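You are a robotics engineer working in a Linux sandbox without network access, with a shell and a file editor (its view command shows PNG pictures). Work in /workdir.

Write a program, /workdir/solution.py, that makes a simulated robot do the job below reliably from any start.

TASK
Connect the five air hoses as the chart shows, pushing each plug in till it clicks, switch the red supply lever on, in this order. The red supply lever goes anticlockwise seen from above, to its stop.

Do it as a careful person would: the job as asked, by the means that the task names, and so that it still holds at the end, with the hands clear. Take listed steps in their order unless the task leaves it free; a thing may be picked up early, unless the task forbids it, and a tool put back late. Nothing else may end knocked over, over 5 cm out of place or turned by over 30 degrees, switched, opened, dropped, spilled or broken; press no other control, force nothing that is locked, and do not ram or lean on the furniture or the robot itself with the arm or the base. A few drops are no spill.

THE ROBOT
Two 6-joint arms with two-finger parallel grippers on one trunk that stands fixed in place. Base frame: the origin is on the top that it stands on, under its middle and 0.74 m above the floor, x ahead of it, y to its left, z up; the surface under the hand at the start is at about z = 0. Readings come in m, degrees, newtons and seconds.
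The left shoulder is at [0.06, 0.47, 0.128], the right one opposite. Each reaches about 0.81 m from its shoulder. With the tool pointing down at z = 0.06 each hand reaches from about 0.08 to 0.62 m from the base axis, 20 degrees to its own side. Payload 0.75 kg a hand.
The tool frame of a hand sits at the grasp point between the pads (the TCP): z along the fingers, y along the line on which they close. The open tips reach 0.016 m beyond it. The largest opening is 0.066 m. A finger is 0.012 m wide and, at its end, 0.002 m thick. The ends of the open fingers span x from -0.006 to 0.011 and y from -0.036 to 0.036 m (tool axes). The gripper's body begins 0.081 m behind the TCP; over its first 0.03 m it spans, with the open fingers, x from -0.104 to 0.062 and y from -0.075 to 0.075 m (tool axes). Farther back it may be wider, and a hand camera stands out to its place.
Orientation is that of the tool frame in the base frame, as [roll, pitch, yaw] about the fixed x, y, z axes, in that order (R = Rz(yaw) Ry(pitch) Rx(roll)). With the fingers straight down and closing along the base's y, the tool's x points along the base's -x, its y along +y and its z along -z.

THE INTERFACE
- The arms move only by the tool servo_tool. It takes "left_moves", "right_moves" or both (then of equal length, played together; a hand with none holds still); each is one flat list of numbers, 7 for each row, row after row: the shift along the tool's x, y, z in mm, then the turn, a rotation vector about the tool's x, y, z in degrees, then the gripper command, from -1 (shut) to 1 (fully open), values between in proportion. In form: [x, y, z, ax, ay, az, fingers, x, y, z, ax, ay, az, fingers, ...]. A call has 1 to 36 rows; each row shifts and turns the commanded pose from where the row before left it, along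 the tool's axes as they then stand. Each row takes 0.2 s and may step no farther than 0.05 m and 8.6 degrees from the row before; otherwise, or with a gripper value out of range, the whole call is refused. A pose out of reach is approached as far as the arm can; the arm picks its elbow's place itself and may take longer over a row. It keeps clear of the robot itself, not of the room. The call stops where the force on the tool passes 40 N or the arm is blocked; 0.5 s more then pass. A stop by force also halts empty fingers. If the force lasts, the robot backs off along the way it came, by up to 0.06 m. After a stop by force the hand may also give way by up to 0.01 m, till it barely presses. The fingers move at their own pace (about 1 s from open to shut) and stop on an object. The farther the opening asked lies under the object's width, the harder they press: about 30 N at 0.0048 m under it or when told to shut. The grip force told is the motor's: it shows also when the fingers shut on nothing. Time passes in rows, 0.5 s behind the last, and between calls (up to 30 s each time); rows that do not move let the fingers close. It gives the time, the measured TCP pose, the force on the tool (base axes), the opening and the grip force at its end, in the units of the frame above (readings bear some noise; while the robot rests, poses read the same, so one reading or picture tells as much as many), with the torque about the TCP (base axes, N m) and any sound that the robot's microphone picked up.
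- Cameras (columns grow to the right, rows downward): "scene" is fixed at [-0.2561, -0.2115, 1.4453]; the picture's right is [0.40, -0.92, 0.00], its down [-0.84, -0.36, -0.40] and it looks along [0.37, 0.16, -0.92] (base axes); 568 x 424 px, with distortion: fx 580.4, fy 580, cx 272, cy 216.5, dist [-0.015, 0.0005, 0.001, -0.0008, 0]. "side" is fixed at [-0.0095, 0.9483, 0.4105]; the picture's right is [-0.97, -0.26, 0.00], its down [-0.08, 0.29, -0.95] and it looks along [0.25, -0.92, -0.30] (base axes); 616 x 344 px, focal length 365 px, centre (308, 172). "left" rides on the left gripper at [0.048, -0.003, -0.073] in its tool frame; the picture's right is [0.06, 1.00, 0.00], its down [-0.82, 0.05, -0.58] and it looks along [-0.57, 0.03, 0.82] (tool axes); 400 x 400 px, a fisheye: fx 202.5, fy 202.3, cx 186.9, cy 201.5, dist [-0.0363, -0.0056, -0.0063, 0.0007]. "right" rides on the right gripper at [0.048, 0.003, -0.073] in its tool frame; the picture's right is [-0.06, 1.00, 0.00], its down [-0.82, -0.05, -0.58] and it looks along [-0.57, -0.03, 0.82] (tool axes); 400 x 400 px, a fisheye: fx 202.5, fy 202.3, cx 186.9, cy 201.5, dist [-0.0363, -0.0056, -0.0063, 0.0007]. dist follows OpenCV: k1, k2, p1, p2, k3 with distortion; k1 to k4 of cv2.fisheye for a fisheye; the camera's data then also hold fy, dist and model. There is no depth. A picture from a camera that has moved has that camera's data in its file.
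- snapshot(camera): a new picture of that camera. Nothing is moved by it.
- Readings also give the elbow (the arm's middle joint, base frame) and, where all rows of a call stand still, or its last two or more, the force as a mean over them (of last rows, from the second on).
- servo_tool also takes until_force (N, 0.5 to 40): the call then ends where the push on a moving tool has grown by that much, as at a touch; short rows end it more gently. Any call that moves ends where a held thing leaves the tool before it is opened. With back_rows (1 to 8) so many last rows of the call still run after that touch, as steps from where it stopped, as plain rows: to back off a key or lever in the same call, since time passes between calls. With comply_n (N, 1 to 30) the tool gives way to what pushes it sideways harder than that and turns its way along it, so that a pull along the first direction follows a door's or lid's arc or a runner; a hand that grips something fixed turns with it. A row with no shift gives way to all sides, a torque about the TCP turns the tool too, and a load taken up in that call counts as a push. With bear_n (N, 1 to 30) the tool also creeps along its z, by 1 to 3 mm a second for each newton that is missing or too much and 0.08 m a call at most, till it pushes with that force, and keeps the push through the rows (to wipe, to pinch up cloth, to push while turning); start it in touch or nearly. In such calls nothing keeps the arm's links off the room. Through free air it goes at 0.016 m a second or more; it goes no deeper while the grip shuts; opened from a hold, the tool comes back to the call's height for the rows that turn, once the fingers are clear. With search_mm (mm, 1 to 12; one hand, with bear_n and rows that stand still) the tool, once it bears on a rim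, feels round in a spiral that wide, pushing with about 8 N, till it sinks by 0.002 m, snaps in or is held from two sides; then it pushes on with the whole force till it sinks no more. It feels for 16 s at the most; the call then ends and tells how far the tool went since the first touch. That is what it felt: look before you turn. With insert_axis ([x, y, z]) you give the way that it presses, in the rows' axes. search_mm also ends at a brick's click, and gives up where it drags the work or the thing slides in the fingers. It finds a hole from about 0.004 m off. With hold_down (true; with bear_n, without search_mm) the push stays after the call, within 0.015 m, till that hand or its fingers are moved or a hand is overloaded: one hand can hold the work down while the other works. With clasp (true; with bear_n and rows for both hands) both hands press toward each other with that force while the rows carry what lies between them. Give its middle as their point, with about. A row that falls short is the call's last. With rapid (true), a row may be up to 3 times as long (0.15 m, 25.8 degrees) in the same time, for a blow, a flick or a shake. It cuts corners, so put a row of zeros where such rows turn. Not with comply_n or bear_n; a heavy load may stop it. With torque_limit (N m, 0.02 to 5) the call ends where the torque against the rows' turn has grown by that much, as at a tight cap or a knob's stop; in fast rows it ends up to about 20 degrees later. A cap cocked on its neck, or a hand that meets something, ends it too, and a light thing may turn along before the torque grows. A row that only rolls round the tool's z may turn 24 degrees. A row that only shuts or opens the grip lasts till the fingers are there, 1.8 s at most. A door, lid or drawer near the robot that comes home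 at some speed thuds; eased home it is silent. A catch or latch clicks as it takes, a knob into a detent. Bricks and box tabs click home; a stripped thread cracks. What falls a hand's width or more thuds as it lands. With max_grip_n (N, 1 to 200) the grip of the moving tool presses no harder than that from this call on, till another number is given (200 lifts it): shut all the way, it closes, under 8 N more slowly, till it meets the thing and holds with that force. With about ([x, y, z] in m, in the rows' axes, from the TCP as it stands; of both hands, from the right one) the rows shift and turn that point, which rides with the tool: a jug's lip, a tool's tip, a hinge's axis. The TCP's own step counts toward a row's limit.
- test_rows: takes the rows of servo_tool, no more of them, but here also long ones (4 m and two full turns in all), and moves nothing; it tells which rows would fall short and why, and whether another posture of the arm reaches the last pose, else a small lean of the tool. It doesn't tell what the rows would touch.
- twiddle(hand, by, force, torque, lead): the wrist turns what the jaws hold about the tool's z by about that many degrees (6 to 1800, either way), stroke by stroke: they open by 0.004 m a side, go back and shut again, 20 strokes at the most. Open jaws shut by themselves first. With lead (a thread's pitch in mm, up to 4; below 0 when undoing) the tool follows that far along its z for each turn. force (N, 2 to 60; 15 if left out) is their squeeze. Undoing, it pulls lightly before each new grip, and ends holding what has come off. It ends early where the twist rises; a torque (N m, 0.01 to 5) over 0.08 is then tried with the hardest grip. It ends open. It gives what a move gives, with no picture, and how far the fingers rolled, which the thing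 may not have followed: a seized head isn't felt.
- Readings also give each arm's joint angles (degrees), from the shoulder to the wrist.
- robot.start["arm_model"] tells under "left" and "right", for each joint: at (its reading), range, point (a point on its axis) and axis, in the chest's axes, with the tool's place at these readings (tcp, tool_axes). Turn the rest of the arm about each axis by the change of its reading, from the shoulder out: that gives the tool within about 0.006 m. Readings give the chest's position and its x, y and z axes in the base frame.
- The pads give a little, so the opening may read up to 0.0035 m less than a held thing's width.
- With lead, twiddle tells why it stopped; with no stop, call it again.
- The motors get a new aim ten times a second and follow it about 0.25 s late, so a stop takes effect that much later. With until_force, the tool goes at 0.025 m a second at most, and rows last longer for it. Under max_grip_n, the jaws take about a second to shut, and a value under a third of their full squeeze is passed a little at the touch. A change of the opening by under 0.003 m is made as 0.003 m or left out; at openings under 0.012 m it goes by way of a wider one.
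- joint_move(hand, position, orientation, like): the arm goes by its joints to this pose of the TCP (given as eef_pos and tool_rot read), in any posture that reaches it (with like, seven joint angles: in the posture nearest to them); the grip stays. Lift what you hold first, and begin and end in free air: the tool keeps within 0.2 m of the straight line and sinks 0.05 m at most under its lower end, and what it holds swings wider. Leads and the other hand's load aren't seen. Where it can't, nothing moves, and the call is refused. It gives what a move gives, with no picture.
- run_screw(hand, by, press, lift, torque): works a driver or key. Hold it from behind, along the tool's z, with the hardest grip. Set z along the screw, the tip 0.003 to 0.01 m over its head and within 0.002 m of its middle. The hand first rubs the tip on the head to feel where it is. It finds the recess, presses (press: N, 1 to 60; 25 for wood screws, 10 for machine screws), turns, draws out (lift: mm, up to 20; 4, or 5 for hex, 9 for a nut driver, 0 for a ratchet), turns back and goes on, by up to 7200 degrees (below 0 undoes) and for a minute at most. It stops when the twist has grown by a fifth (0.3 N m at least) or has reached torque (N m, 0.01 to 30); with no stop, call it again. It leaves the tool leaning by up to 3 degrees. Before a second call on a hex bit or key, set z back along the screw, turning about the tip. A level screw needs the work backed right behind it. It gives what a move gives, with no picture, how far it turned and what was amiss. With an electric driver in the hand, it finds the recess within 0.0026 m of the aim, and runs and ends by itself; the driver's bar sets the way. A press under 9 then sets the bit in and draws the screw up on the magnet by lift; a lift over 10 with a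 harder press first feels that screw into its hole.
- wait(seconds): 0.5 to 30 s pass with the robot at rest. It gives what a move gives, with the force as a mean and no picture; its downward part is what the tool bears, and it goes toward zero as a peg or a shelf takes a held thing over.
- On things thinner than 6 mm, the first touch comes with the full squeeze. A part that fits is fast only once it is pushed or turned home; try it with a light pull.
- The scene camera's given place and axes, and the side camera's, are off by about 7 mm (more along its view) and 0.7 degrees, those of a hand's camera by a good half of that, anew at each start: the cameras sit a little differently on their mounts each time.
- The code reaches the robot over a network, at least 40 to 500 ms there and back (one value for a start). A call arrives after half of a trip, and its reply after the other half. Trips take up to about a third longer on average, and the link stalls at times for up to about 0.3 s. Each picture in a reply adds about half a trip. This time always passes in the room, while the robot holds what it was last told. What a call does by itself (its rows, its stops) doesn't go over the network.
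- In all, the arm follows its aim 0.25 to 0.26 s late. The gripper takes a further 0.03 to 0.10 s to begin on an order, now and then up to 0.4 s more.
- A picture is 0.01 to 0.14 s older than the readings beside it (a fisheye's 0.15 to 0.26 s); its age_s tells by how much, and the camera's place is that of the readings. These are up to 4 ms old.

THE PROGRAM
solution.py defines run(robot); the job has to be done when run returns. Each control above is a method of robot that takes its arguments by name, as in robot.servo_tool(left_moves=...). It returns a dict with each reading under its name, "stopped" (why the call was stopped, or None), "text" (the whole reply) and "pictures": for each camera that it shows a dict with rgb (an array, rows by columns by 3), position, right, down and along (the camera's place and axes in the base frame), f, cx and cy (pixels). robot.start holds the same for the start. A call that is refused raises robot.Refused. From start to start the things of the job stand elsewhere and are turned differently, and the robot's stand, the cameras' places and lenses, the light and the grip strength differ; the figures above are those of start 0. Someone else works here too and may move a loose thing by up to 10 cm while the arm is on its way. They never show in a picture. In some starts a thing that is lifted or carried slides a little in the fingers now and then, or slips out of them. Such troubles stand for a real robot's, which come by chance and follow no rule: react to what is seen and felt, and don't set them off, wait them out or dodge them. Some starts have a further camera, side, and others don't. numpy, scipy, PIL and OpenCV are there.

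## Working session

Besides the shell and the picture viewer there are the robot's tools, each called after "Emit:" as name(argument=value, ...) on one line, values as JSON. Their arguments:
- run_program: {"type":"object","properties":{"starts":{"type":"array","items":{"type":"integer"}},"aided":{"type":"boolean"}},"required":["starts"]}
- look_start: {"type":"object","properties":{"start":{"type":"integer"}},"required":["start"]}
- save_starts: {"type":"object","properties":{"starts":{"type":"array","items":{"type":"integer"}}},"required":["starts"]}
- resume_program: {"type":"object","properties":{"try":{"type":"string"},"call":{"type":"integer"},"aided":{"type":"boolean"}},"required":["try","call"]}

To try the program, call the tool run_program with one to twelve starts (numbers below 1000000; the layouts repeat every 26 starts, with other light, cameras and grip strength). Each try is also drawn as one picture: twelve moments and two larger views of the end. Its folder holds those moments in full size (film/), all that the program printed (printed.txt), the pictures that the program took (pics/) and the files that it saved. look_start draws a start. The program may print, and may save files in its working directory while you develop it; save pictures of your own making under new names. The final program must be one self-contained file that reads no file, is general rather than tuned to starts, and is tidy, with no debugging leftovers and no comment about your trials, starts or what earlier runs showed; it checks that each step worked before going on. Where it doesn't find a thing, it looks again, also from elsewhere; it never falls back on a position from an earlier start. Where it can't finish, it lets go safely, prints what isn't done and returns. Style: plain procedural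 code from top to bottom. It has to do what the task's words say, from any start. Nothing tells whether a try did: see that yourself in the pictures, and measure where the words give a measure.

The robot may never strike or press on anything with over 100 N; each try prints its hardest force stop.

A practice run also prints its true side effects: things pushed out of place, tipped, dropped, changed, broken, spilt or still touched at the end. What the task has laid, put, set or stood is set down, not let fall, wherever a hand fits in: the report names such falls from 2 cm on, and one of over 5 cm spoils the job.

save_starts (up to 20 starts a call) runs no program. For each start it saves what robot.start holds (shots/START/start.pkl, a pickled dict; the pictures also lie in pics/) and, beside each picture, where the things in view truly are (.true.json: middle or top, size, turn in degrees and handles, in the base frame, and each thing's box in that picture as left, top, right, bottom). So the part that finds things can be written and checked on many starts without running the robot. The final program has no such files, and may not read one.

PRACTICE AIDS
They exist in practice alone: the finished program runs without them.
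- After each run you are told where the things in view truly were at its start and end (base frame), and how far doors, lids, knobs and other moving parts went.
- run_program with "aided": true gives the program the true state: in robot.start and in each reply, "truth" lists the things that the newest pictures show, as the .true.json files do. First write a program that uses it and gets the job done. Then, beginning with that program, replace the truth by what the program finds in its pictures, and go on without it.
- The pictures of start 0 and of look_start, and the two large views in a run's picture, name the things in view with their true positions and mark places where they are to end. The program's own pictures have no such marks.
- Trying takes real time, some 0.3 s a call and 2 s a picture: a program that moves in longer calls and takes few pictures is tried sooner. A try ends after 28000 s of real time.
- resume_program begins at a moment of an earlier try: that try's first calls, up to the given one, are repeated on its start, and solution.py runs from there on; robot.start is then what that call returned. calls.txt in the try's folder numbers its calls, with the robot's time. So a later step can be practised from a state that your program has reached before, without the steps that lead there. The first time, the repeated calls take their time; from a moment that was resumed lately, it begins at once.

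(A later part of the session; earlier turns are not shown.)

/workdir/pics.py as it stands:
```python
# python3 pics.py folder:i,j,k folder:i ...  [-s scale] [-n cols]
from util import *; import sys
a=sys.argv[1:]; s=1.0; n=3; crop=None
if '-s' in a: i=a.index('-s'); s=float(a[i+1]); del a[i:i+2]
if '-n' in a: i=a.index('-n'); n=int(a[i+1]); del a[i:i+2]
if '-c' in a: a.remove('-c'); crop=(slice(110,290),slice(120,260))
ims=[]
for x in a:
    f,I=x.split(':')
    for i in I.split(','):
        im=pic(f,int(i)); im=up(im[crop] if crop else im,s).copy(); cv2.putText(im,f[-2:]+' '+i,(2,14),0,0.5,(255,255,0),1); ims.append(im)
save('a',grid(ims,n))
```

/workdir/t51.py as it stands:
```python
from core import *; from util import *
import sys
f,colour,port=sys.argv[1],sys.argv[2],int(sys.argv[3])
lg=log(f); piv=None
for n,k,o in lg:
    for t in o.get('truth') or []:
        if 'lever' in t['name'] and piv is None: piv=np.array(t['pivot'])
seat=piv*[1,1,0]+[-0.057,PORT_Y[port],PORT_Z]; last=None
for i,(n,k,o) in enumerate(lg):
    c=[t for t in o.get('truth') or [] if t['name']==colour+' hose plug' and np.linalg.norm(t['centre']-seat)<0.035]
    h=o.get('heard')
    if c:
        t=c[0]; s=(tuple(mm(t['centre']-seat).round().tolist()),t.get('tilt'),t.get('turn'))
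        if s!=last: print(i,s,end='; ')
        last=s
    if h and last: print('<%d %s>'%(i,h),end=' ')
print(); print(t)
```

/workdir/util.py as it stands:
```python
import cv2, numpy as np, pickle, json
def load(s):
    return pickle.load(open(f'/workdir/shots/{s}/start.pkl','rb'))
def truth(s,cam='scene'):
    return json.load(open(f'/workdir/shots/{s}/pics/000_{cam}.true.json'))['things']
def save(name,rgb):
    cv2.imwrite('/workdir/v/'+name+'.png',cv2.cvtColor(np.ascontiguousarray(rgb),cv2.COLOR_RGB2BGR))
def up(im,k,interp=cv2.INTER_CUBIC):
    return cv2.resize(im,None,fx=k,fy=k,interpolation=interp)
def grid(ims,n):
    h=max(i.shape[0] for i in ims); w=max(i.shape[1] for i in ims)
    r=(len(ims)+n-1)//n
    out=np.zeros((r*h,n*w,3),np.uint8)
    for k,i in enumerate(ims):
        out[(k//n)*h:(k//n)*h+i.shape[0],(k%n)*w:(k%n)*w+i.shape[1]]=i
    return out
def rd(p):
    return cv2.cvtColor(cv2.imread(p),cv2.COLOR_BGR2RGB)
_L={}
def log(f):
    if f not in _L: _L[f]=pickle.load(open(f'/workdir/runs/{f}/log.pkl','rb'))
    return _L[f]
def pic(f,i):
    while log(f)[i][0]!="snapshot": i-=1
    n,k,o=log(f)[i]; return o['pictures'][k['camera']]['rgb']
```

View /workdir/v/a.png

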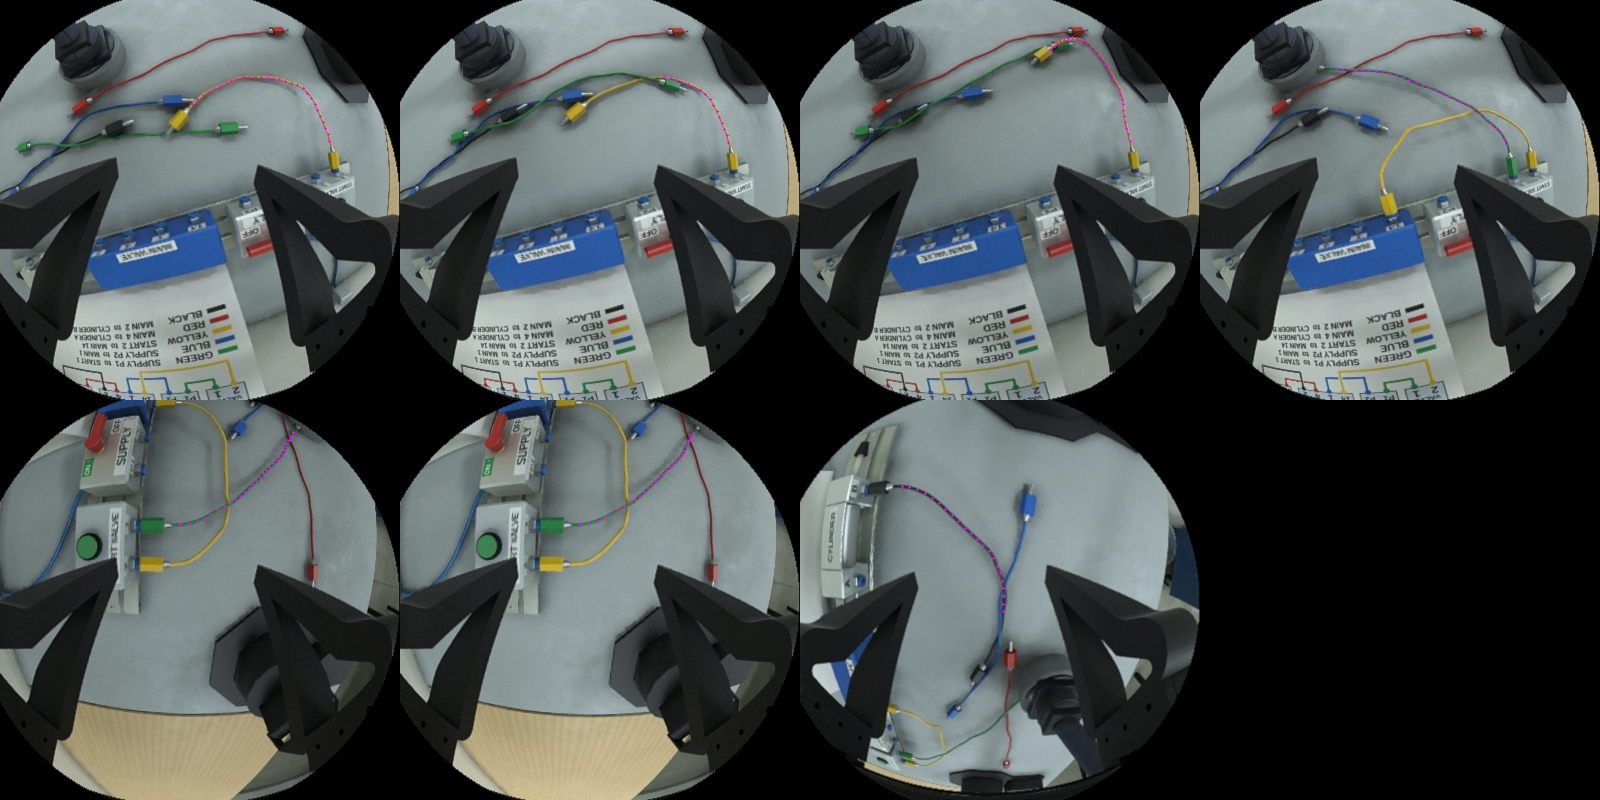

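```bash
cd /workdir && awk '/pic 509/ {f=1} f{print; n++} n>36{exit}' runs/021_start8/dev.txt | cut -c1-140 | grep -v "press -"; python3 t51.py 021_start8 red 6 | head -1 | cut -c1-900; python3 pics.py 021_start8:509,516,523,544 -n 4 -s 2 -c
```

```text
   [pic 509 left]
  closer red [0.295 0.208] cost 0.2 -> (array([0.292, 0.219]), 45)
871 left red [0.292 0.219] [55.  0. 10.] 0.031 grasp 2.6 cost 1.2 -> MAIN 4 
   down [0.8 0.4 0. ] gap 1.9 [ 1.4 -0.2  6.2] width 14.9 lifted 14.9
   [pic 516 left]
   [pic 523 left]
   held True score 0.34 body 1.00 hose 0.20 [ 0.5  0.2 11.9] [ 0.  15.  22.2] TRUTH err [10.4  1.9 -6.5] pitch err 18.9
   mouth [-0.  -0.6 -0.1] [0. 0. 0.]
   press 2.0 0 [ 2.   0.2 -0.4] [ 3.4 -2.3  9. ] [-6.5 12.9 -2. ] 14.7  
   press 4.0 2 [ 9.8  4.7 -0.6] [ 3.4 -2.3  9. ] [-7.3 11.4 -0.1] 14.7  
   press 5.0 4 [10.1  2.5 -0.2] [ 3.4 -2.3  9. ] [-8.7 10.7 -0.6] 14.7  
   press 6.0 8 [11.6  0.3  0.1] [ 3.4 -2.3  9. ] [-6.5 -0.5  0.9] 14.7  
   press 8.0 13 [12.1  0.3 -0.2] [ 3.4 -2.3  9. ] [-13.9   4.7  -2.7] 14.7  
   press 15.1 18 [13.2 -0.7 -0.3] [ 3.4 -2.3  9. ] [-22.7  16.1  -1.4] 14.7  
   STOPPED left 911.4 stopped in row 3 (left hand): the arm was blocked; the commanded pose is now the measured one
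   press 15.6 23 [13.1 -1.6 -0.8] [ 3.4 -2.3  9. ] [  5.4 -13.3   4.8] 14.7  
   STOPPED left 913.4 stopped in row 6 (left hand): the arm was blocked; the commanded pose is now the measured one
   press 15.6 18 [12.8 -1.  -1.4] [ 3.4 -2.3  9. ] [  5.2 -10.7   3.3] 14.7  ROCK
   STOPPED left 915.0 stopped in row 5 (left hand): the arm was blocked; the commanded pose is now the measured one
   press 15.6 28 [20.7  2.2  4.6] [ 3.4 -2.3  9. ] [ 4.1 -8.5  0.1] 14.9  
   press 18.7 0 [19.3 -2.5  8.7] [ 3.4 -2.3  9. ] [-4.9  9.5 -2. ] 14.9  
   [pic 544 left]
   inspect 6 None score 0.31 filled 0.00 side 0.5
   [pic 546 left]
   inspect 6 None score 0.30 filled 0.07 side 3.4
527 ((-33.0, -2.0, 7.0), 70, None); 528 ((-30.0, -2.0, 7.0), 70, None); 529 ((-27.0, -2.0, 7.0), 70, None); 530 ((-25.0, -2.0, 7.0), 70, None); 531 ((-23.0, -2.0, 7.0), 70, None); 532 ((-15.0, 2.0, 6.0), 70, None); 534 ((-13.0, 0.0, 7.0), 71, None); 535 ((-13.0, -0.0, 6.0), 71, None); 536 ((-12.0, -2.0, 7.0), 70, None); 537 ((-12.0, -2.0, 6.0), 70, None); 538 ((-13.0, -2.0, 4.0), 74, None); 539 ((-7.0, 2.0, 10.0), 20, None); 540 ((-8.0, -2.0, 16.0), 20, None); <641 snap> <682 snap> <834 pop> <892 snap> 
```

View /workdir/v/a.png

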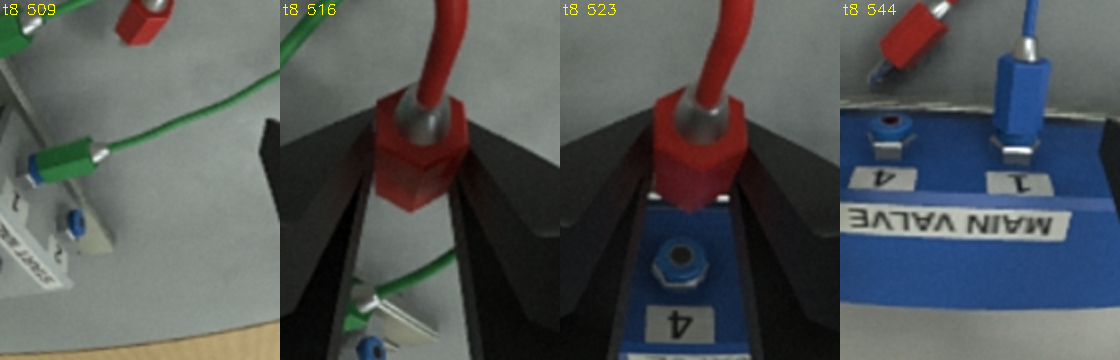

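```bash
cd /workdir; ls; wc -l src/*.py; cat src/10_head.py
```

```text
R.pkl
ba.py
build.py
cal.pkl
cam.py
core.py
dev.py
devhelp.py
drag.pkl
e.py
e1.py
e2.py
e3.py
e4.py
ed.py
edge.py
edge2.py
exp.py
exp7.py
exp_resume.py
h1.txt
h2.txt
harvest.py
held.pkl
held2.pkl
j0.pkl
j12.pkl
j3.pkl
j5.pkl
kin.py
lib0.py
m1.pkl
obs.pkl
pics
pics.py
psim.py
replay.py
rp.py
runs
sets
shots
solution.py
src
src_016
src_020
src_021
src_021b
src_old
start0
state.py
states
story.py
summ.py
t1.py
t10.py
t11.py
t12.py
t13.py
t14.py
t15.py
t16.py
t17.py
t18.py
t19.py
t2.py
t20.py
t21.py
t22.py
t23.py
t24.py
t25.py
t26.py
t27.py
t28.py
t3.py
t30.py
t31.py
t32.py
t4.py
t40.py
t41.py
t42.py
t43.py
t5.py
t50.py
t51.py
t52.py
t53.py
t54.py
t55.py
t6.py
t7.py
t8.py
t9.py
util.py
v
   360 src/10_head.py
   402 src/20_vision.py
   158 src/30_calib.py
   426 src/40_plan.py
   501 src/50_act.py
    60 src/60_lever.py
    42 src/70_main.py
  1949 total
"""Connect five air hoses as the chart shows, then switch the supply lever on.

Each hand first calibrates its joints and its camera on the ports, the plugs and its own
fingertips. Then, plug by plug: look, pick the plug from above, bring its stem onto the port's
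axis by the hand camera, and push straight until it clicks. The lever comes last.
Lengths are in metres and angles in degrees; poses are true ones in the base frame.
"""
from functools import reduce
from itertools import combinations, permutations, product
from types import SimpleNamespace as Record

import cv2
import numpy as np
from scipy.ndimage import map_coordinates
from scipy.optimize import least_squares, minimize
from scipy.spatial.transform import Rotation

HANDS = ('left', 'right')
SIDE = {'left': 1, 'right': -1}

# Hue and saturation of the coloured hoses against the grey bench.
TINTS = {'green': (135, 0.53), 'blue': (218, 0.68), 'yellow': (45, 0.75), 'red': (1, 0.69)}
COLOURS = ('green', 'blue', 'yellow', 'red', 'black')

# The rail, measured from the point under the lever's pivot: x away from the robot, y to its left.
PORT_NAMES = ('START 2', 'START 1', 'SUPPLY P1', 'SUPPLY P2', 'MAIN 14', 'MAIN 1', 'MAIN 4', 'MAIN 2',
              'CYLINDER A', 'CYLINDER B')
PORT_X, PORT_Z = -0.052, 0.045
PORT_Y = (0.1400, 0.0950, 0.0255, -0.0240, -0.0945, -0.1405, -0.1865, -0.2325, -0.3060, -0.4205)
PORT_DEPTH = 0.0156
MAIN_VALVE = ((-0.042, -0.256, 0.016), (0.018, -0.072, 0.074))
RAIL_BOXES = (((-0.047, -0.545, 0.0), (0.030, 0.230, 0.015)),
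              ((-0.042, -0.490, 0.0), (0.020, 0.165, 0.075)),
              ((-0.052, -0.431, 0.035), (-0.040, 0.150, 0.055)),
              ((-0.010, -0.046, 0.070), (0.010, 0.010, 0.099)),
              ((-0.020, 0.103, 0.070), (0.010, 0.133, 0.085)))
LEVER_Z, LEVER_LENGTH = 0.091, 0.044
CHART_FOOT_X, CHART_SLOPE = 0.075, 58

# A plug, along its axis from the middle of its hexagonal body.
BODY_HALF, BODY_RADIUS, LYING_Z = 0.0125, 0.009, 0.008
STEM_TIP, STEM_RADIUS, COLLAR_END, COLLAR_RADIUS = 0.0281, 0.0029, -0.0205, 0.0043
HOSE_LENGTH, HANGING_LENGTH, BEND_RADIUS = 0.31, 0.18, 0.03
LINE_LENGTH, LINKS, EXTRA_MOVE = 0.35, 10, 5.0

# The room, and the heights at which the hands move.
WALL_Y, LANE_X = -0.572, PORT_X - 0.20
TIP_GAP, CARRY_Z, HOVER_Z, OVER_LOOPS_Z, CRUISE_Z = 0.002, 0.058, 0.075, 0.078, 0.15
LOOKOUT_PITCH = -18
BENCH_CORNER, LITTER_STEP = np.array([-0.1, -0.7]), 0.003
UP = np.array([0.0, 0.0, 1.0])

# The hand, in the tool frame.
FULL_OPENING, FINGER_TIP_Z = 0.066, 0.016
FINGER_CORNERS = np.array([[0.009, -0.033, 0.016], [0.009, 0.033, 0.016]])
FINGER_ENDS = np.array([[x, y, FINGER_TIP_Z] for x in (-0.004, 0.009) for y in (-0.0102, 0.0102)])
GRIP_X, UNSURE_ANGLES = 0.002, ((-1.5, -3.5), (1.5, 2.0))
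JOINTS = [0, 1, 3, 4, 5, 6]
JOINT_STIFFNESS = np.array([70.0, 300.0, 330.0, 78.0, 130.0, 10.0])
UPPER_ARM, FOREARM, ELBOW_OFFSET, WRIST_TO_TCP = 0.306, 0.3, 11.2, 0.2
MAX_STRETCH, MAX_WRIST_TURN, MAX_WRIST_BEND = 0.578, 169, 121
HAND_CORE = np.array([[0, -0.04, -0.085], [0, 0.04, -0.085], [0.01, 0, -0.116], [0, 0, -0.017]])
BASE_CLEARANCE, STEADY_TORQUE = 0.152, 9.2


class Unfinished(Exception):
    """The job cannot be carried on."""


# ---------------------------------------------------------------- geometry

def unit(v):
    return v / np.linalg.norm(v, axis=-1, keepdims=True)


def wrapped(angle):
    return (angle + 180) % 360 - 180


def heading(yaw):
    return np.array([np.cos(np.radians(yaw)), np.sin(np.radians(yaw)), 0.0])


def bearing(v):
    return np.degrees(np.arctan2(v[1], v[0]))


def turn(vector):
    """Rotation matrix of a rotation vector given in radians."""
    return cv2.Rodrigues(np.asarray(vector, float))[0]


def turn_vector(matrix):
    return Rotation.from_matrix(matrix).as_rotvec()


def attitude(yaw, lean=0.0, pitch=0.0):
    """Axes whose x has this heading, rolled about x by lean and raised by pitch."""
    yaw, lean, pitch = np.radians([yaw, lean, pitch])
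    return turn([0, 0, yaw]) @ turn([lean, 0, 0]) @ turn([0, -pitch, 0])


def tool_axes(angles):
    """The tool pointing down, its camera looking along the heading."""
    return attitude(*angles) * [-1, 1, -1]


def tool_angles(axes, near):
    """The angles of a tool with these axes, the heading within half a turn of that of near."""
    yaw, lean, pitch = Rotation.from_matrix(axes * [-1, 1, -1]).as_euler('ZXY', degrees=True)
    return np.array([near[0] + wrapped(yaw - near[0]), lean, -pitch])


def from_rail(rail, points):
    return np.asarray(points) @ attitude(rail[2]).T + [rail[0], rail[1], 0]


def to_rail(rail, points):
    return (np.asarray(points) - [rail[0], rail[1], 0]) @ attitude(rail[2])


def port_place(rail, port):
    return from_rail(rail, [PORT_X, PORT_Y[port], PORT_Z])


def corners(box):
    return np.array([[box[i][0], box[j][1], box[k][2]] for i in (0, 1) for j in (0, 1) for k in (0, 1)])


def ring(x, radius, count=12, phase=0.0):
    """Points of a circle round the x axis."""
    a = np.radians(phase) + np.arange(count) * 2 * np.pi / count
    return np.c_[np.full(count, x), radius * np.cos(a), radius * np.sin(a)]


# ---------------------------------------------------------------- cameras

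def camera_axes(cam):
    return np.array([cam['right'], cam['down'], cam['along']])


def project(cam, points):
    local = (np.asarray(points, float) - cam['position']) @ camera_axes(cam).T
    x, y, z = local[..., 0], local[..., 1], local[..., 2]
    k, r = cam.get('dist', np.zeros(5)), np.hypot(x, y) + 1e-12
    if cam.get('model') == 'fisheye':
        t = np.arctan2(r, z)
        s = t * np.polyval([k[3], k[2], k[1], k[0], 1], t * t) / r
    else:
        t = r / np.maximum(z, 1e-3)
        s = t * np.polyval([k[4], k[1], k[0], 1], t * t) / r
    return np.stack([cam['f'] * x * s + cam['cx'], cam.get('fy', cam['f']) * y * s + cam['cy']], -1)


def pixels_per_metre(cam, point):
    return cam['f'] / np.linalg.norm(point - cam['position'])


def sample(cam, image, points):
    """The image's values where a grid of points is seen."""
    uv = project(cam, points).astype(np.float32)
    return cv2.remap(image, uv[..., 0], uv[..., 1], cv2.INTER_LINEAR)


def outline(cam, points):
    """Convex outline of these points in the picture."""
    uv = project(cam, points)
    return uv[cv2.convexHull(uv.astype(np.float32), returnPoints=False)[:, 0]]


def outside(polygon, pixels):
    """How far the pixels lie outside a convex outline; negative inside."""
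    along = unit(np.roll(polygon, -1, 0) - polygon + 1e-9)
    normals = np.c_[along[:, 1], -along[:, 0]]
    return (pixels @ normals.T - (polygon * normals).sum(1)).max(-1)


# ---------------------------------------------------------------- the arms

def forward(arm, q):
    """Place, axes and Jacobian of the tool at these joint angles (radians)."""
    axes, shift, joint_points, joint_axes = np.eye(3), np.zeros(3), [], []
    for axis, point, change in zip(arm.joint_axes, arm.joint_points, q - arm.model_q):
        joint_points.append(axes @ point + shift)
        joint_axes.append(axes @ axis)
        step = turn(axis * change)
        shift = axes @ (point - step @ point) + shift
        axes = axes @ step
    place = axes @ arm.model_place + shift
    jacobian = np.hstack([np.cross(joint_axes, place - np.array(joint_points)), joint_axes]).T
    return place, axes @ arm.model_axes, jacobian


def inverse(arm, place, axes, q):
    for _ in range(12):
        at, now, jacobian = forward(arm, q)
        error = np.r_[place - at, turn_vector(axes @ now.T)]
        if np.abs(error).max() < 2e-5:
            break
        step = np.linalg.solve(jacobian.T @ jacobian + 1e-5 * np.eye(6), jacobian.T @ error)
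        q = q + step / max(1.0, np.abs(step).max() / 0.5)
    return q


def elbow_rise(wrist):
    """How far the line from the shoulder to the elbow tilts from upright toward the wrist, in radians."""
    stretch = np.linalg.norm(wrist)
    folded = (UPPER_ARM ** 2 + stretch ** 2 - FOREARM ** 2) / (2 * UPPER_ARM * stretch)
    return np.arccos(wrist[2] / stretch) - np.arccos(min(folded, 1.0))


def cramped(arm, place, axes):
    """Whether the hand would come too near the arm's base, or the folded arm lean back against the wall."""
    wrist = place - WRIST_TO_TCP * axes[:, 2] - arm.shoulder
    outward, core = heading(bearing(wrist)), place + HAND_CORE @ axes.T - arm.shoulder
    upper_arm = (UPPER_ARM * np.sin(elbow_rise(wrist) - np.radians(ELBOW_OFFSET)) - 0.02) * outward[1]
    return (min(np.hypot(*wrist[:2]) + 0.015, np.hypot(core[:, 0], core[:, 1]).min()) < BASE_CLEARANCE
            or arm.shoulder[1] + upper_arm - 0.025 * abs(outward[0]) < WALL_Y)


def reach_left(arm, place, angles):
    """How much farther the arm could stretch at this pose; below zero where it cannot get there."""
    axes = tool_axes(angles)
    wrist = place - WRIST_TO_TCP * axes[:, 2] - arm.shoulder
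    azimuth, rise = bearing(wrist), elbow_rise(wrist)
    forearm = unit(wrist - UPPER_ARM * (np.sin(rise) * heading(azimuth) + np.cos(rise) * UP)) @ axes
    roll = angles[0] - azimuth + wrapped(bearing(forearm * [-1, -1, 1]) - angles[0] + azimuth)
    if (abs(roll) > MAX_WRIST_TURN or np.degrees(np.arccos(forearm[2])) > MAX_WRIST_BEND or abs(azimuth) > 140
            or cramped(arm, place, axes)):
        return -1.0
    return MAX_STRETCH - np.linalg.norm(wrist)


def within_reach(arm, place, angles):
    """The place, shifted toward the shoulder or away from it as far as the arm needs."""
    axes = tool_axes(angles)
    wrist = place - WRIST_TO_TCP * axes[:, 2] - arm.shoulder
    outward = heading(bearing(wrist))
    place = place + min(np.sqrt((MAX_STRETCH - 0.005) ** 2 - wrist[2] ** 2) - np.hypot(*wrist[:2]), 0) * outward
    shifted = (place + shift * outward for shift in np.arange(0, 0.25, 0.005))
    return next((at for at in shifted if not cramped(arm, at, axes)), place)


def read_pose(reply, hand):
    axes = Rotation.from_euler('xyz', reply[hand + '_tool_rot'], degrees=True).as_matrix()
    return np.array(reply[hand + '_eef_pos']), axes


def take_readings(job, reply):
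    job.reply = reply
    for arm in job.arms.values():
        rough = np.radians(reply[arm.hand + '_joint angles'])[JOINTS]
        arm.q = inverse(arm, *read_pose(reply, arm.hand), rough)
        arm.force = np.array(reply[arm.hand + '_ft_force'])
        arm.width = reply[arm.hand + '_gripper_width']


def make_arm(start, hand):
    """errors: joint offsets, then the camera's shift and turn on its mount."""
    model, chest, cam = start['arm_model'][hand], np.array(start['chest position']), start['pictures'][hand]
    place, axes = read_pose(start, hand)
    model_axes = Rotation.from_matrix(np.array(model['tool_axes']).T).as_matrix()
    mount_axes = Rotation.from_matrix(camera_axes(cam) @ axes).as_matrix()
    return Record(hand=hand, side=SIDE[hand], model_q=np.radians(model['at'])[JOINTS],
                  joint_axes=unit(np.array(model['axis'])[JOINTS]),
                  joint_points=np.array(model['point'])[JOINTS] + chest,
                  shoulder=np.array(model['point'][1]) + chest,
                  model_place=np.array(model['tcp']) + chest, model_axes=model_axes,
                  mount_place=axes.T @ (cam['position'] - place), mount_axes=mount_axes,
                  errors=np.zeros(12), command=(place, axes), place=place, angles=np.zeros(3),
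                  opening=FULL_OPENING, fingers=None, corner_pixels=None, adrift=False)


def tool_pose(arm):
    """Where the tool truly is, by the last readings."""
    return forward(arm, arm.q + arm.errors[:6])[:2]


def placed_camera(arm, cam, place, axes, errors):
    """The hand's camera as it truly stands on a tool with this pose."""
    right, down, along = turn(errors[9:]) @ arm.mount_axes @ axes.T
    position = place + axes @ (arm.mount_place + errors[6:9] @ arm.mount_axes)
    return dict(cam, position=position, right=right, down=down, along=along, tool=(place, axes))


def true_camera(arm, cam, errors=None):
    errors = arm.errors if errors is None else errors
    return placed_camera(arm, cam, *forward(arm, cam['q'] + errors[:6])[:2], errors)


def snapshot(job, arm):
    cam = dict(job.robot.snapshot(camera=arm.hand)['pictures'][arm.hand], hand=arm.hand)
    axes = Rotation.from_matrix(camera_axes(cam).T @ arm.mount_axes).as_matrix()
    cam['q'] = inverse(arm, cam['position'] - axes @ arm.mount_place, axes, arm.q)
    cam['image'] = balanced(cam['rgb'])
    cam['soft'] = cv2.GaussianBlur(np.sqrt(cam['image']), (0, 0), 0.8)
    return true_camera(arm, cam)


def play(job, arm, poses, **options):
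    """Run the hand through these commanded poses, one row each. Tells whether it got through."""
    grip = float(np.clip(2 * arm.opening / FULL_OPENING - 1, -1, 1))
    for first in range(0, len(poses), 36):
        rows = []
        for place, axes in poses[first:first + 36]:
            rows += [*(arm.command[1].T @ (place - arm.command[0]) * 1000),
                     *np.degrees(turn_vector(arm.command[1].T @ axes)), grip]
            arm.command = (place, axes)
        rows = [round(float(value), 4) for value in rows]
        take_readings(job, job.robot.servo_tool(**{arm.hand + '_moves': rows}, **options))
        job.heard += str(job.reply.get('heard', ''))
        job.popped |= 'pop' in str(job.reply.get('heard', ''))
        if job.reply['stopped'] or 'out of reach' in job.reply['text']:
            print('   STOPPED', arm.hand, job.reply['time'], (job.reply['stopped'] or 'short ' + job.reply['text'].split('can: ')[1])[:100])  #dev
            arm.command, arm.adrift = read_pose(job.reply, arm.hand), True
            arm.place, arm.angles = tool_pose(arm)[0], tool_angles(tool_pose(arm)[1], arm.angles)
            return False
    return True


def steps_between(start, end, step, degrees=8.0):
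    """Commanded poses from one (excluded) to another, none farther than a row may go."""
    vector = turn_vector(end[1] @ start[1].T)
    count = int(np.ceil(max(np.linalg.norm(end[0] - start[0]) / step,
                            np.degrees(np.linalg.norm(vector)) / degrees, 1e-6)))
    return [(start[0] + (end[0] - start[0]) * t, turn(vector * t) @ start[1])
            for t in np.arange(1, count + 1) / count]


def move(job, arm, *legs, rest=0, **options):
    """Take the tool along legs of (place, angles, metres a row), then keep still for rest rows."""
    poses, q = [arm.command], arm.q + arm.errors[:6]
    for place, angles, step in legs:
        place, angles = np.array(place, float), np.array(angles, float)
        count = int(np.ceil(max(np.linalg.norm(place - arm.place) / step,
                                np.linalg.norm(angles - arm.angles) / 7.5, 1e-6)))
        for t in np.arange(1, count + 1) / count:
            at, axes = arm.place + (place - arm.place) * t, tool_axes(arm.angles + (angles - arm.angles) * t)
            q = inverse(arm, at, axes, q)
            true, read = forward(arm, q), forward(arm, q - arm.errors[:6])
            poses += steps_between(poses[-1], (at + read[0] - true[0], read[1] @ true[1].T @ axes), 0.049, 8.5)
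        arm.place, arm.angles = place, angles
    return play(job, arm, poses[1:] + poses[-1:] * rest, **options)


def set_fingers(job, arm, opening):
    arm.opening = opening
    play(job, arm, [arm.command])


def regain_command(job, arm):
    """Rows are relative, and a stop leaves their origin unknown: in free air, set it anew."""
    place, axes = arm.command
    try:
        take_readings(job, job.robot.joint_move(
            hand=arm.hand, position=place.tolist(), like=list(job.reply[arm.hand + '_joint angles']),
            orientation=Rotation.from_matrix(axes).as_euler('xyz', degrees=True).tolist()))
        arm.adrift = bool(job.reply['stopped'])
    except job.robot.Refused as refusal:
        print('The', arm.hand, 'arm could not be set anew:', refusal)
```

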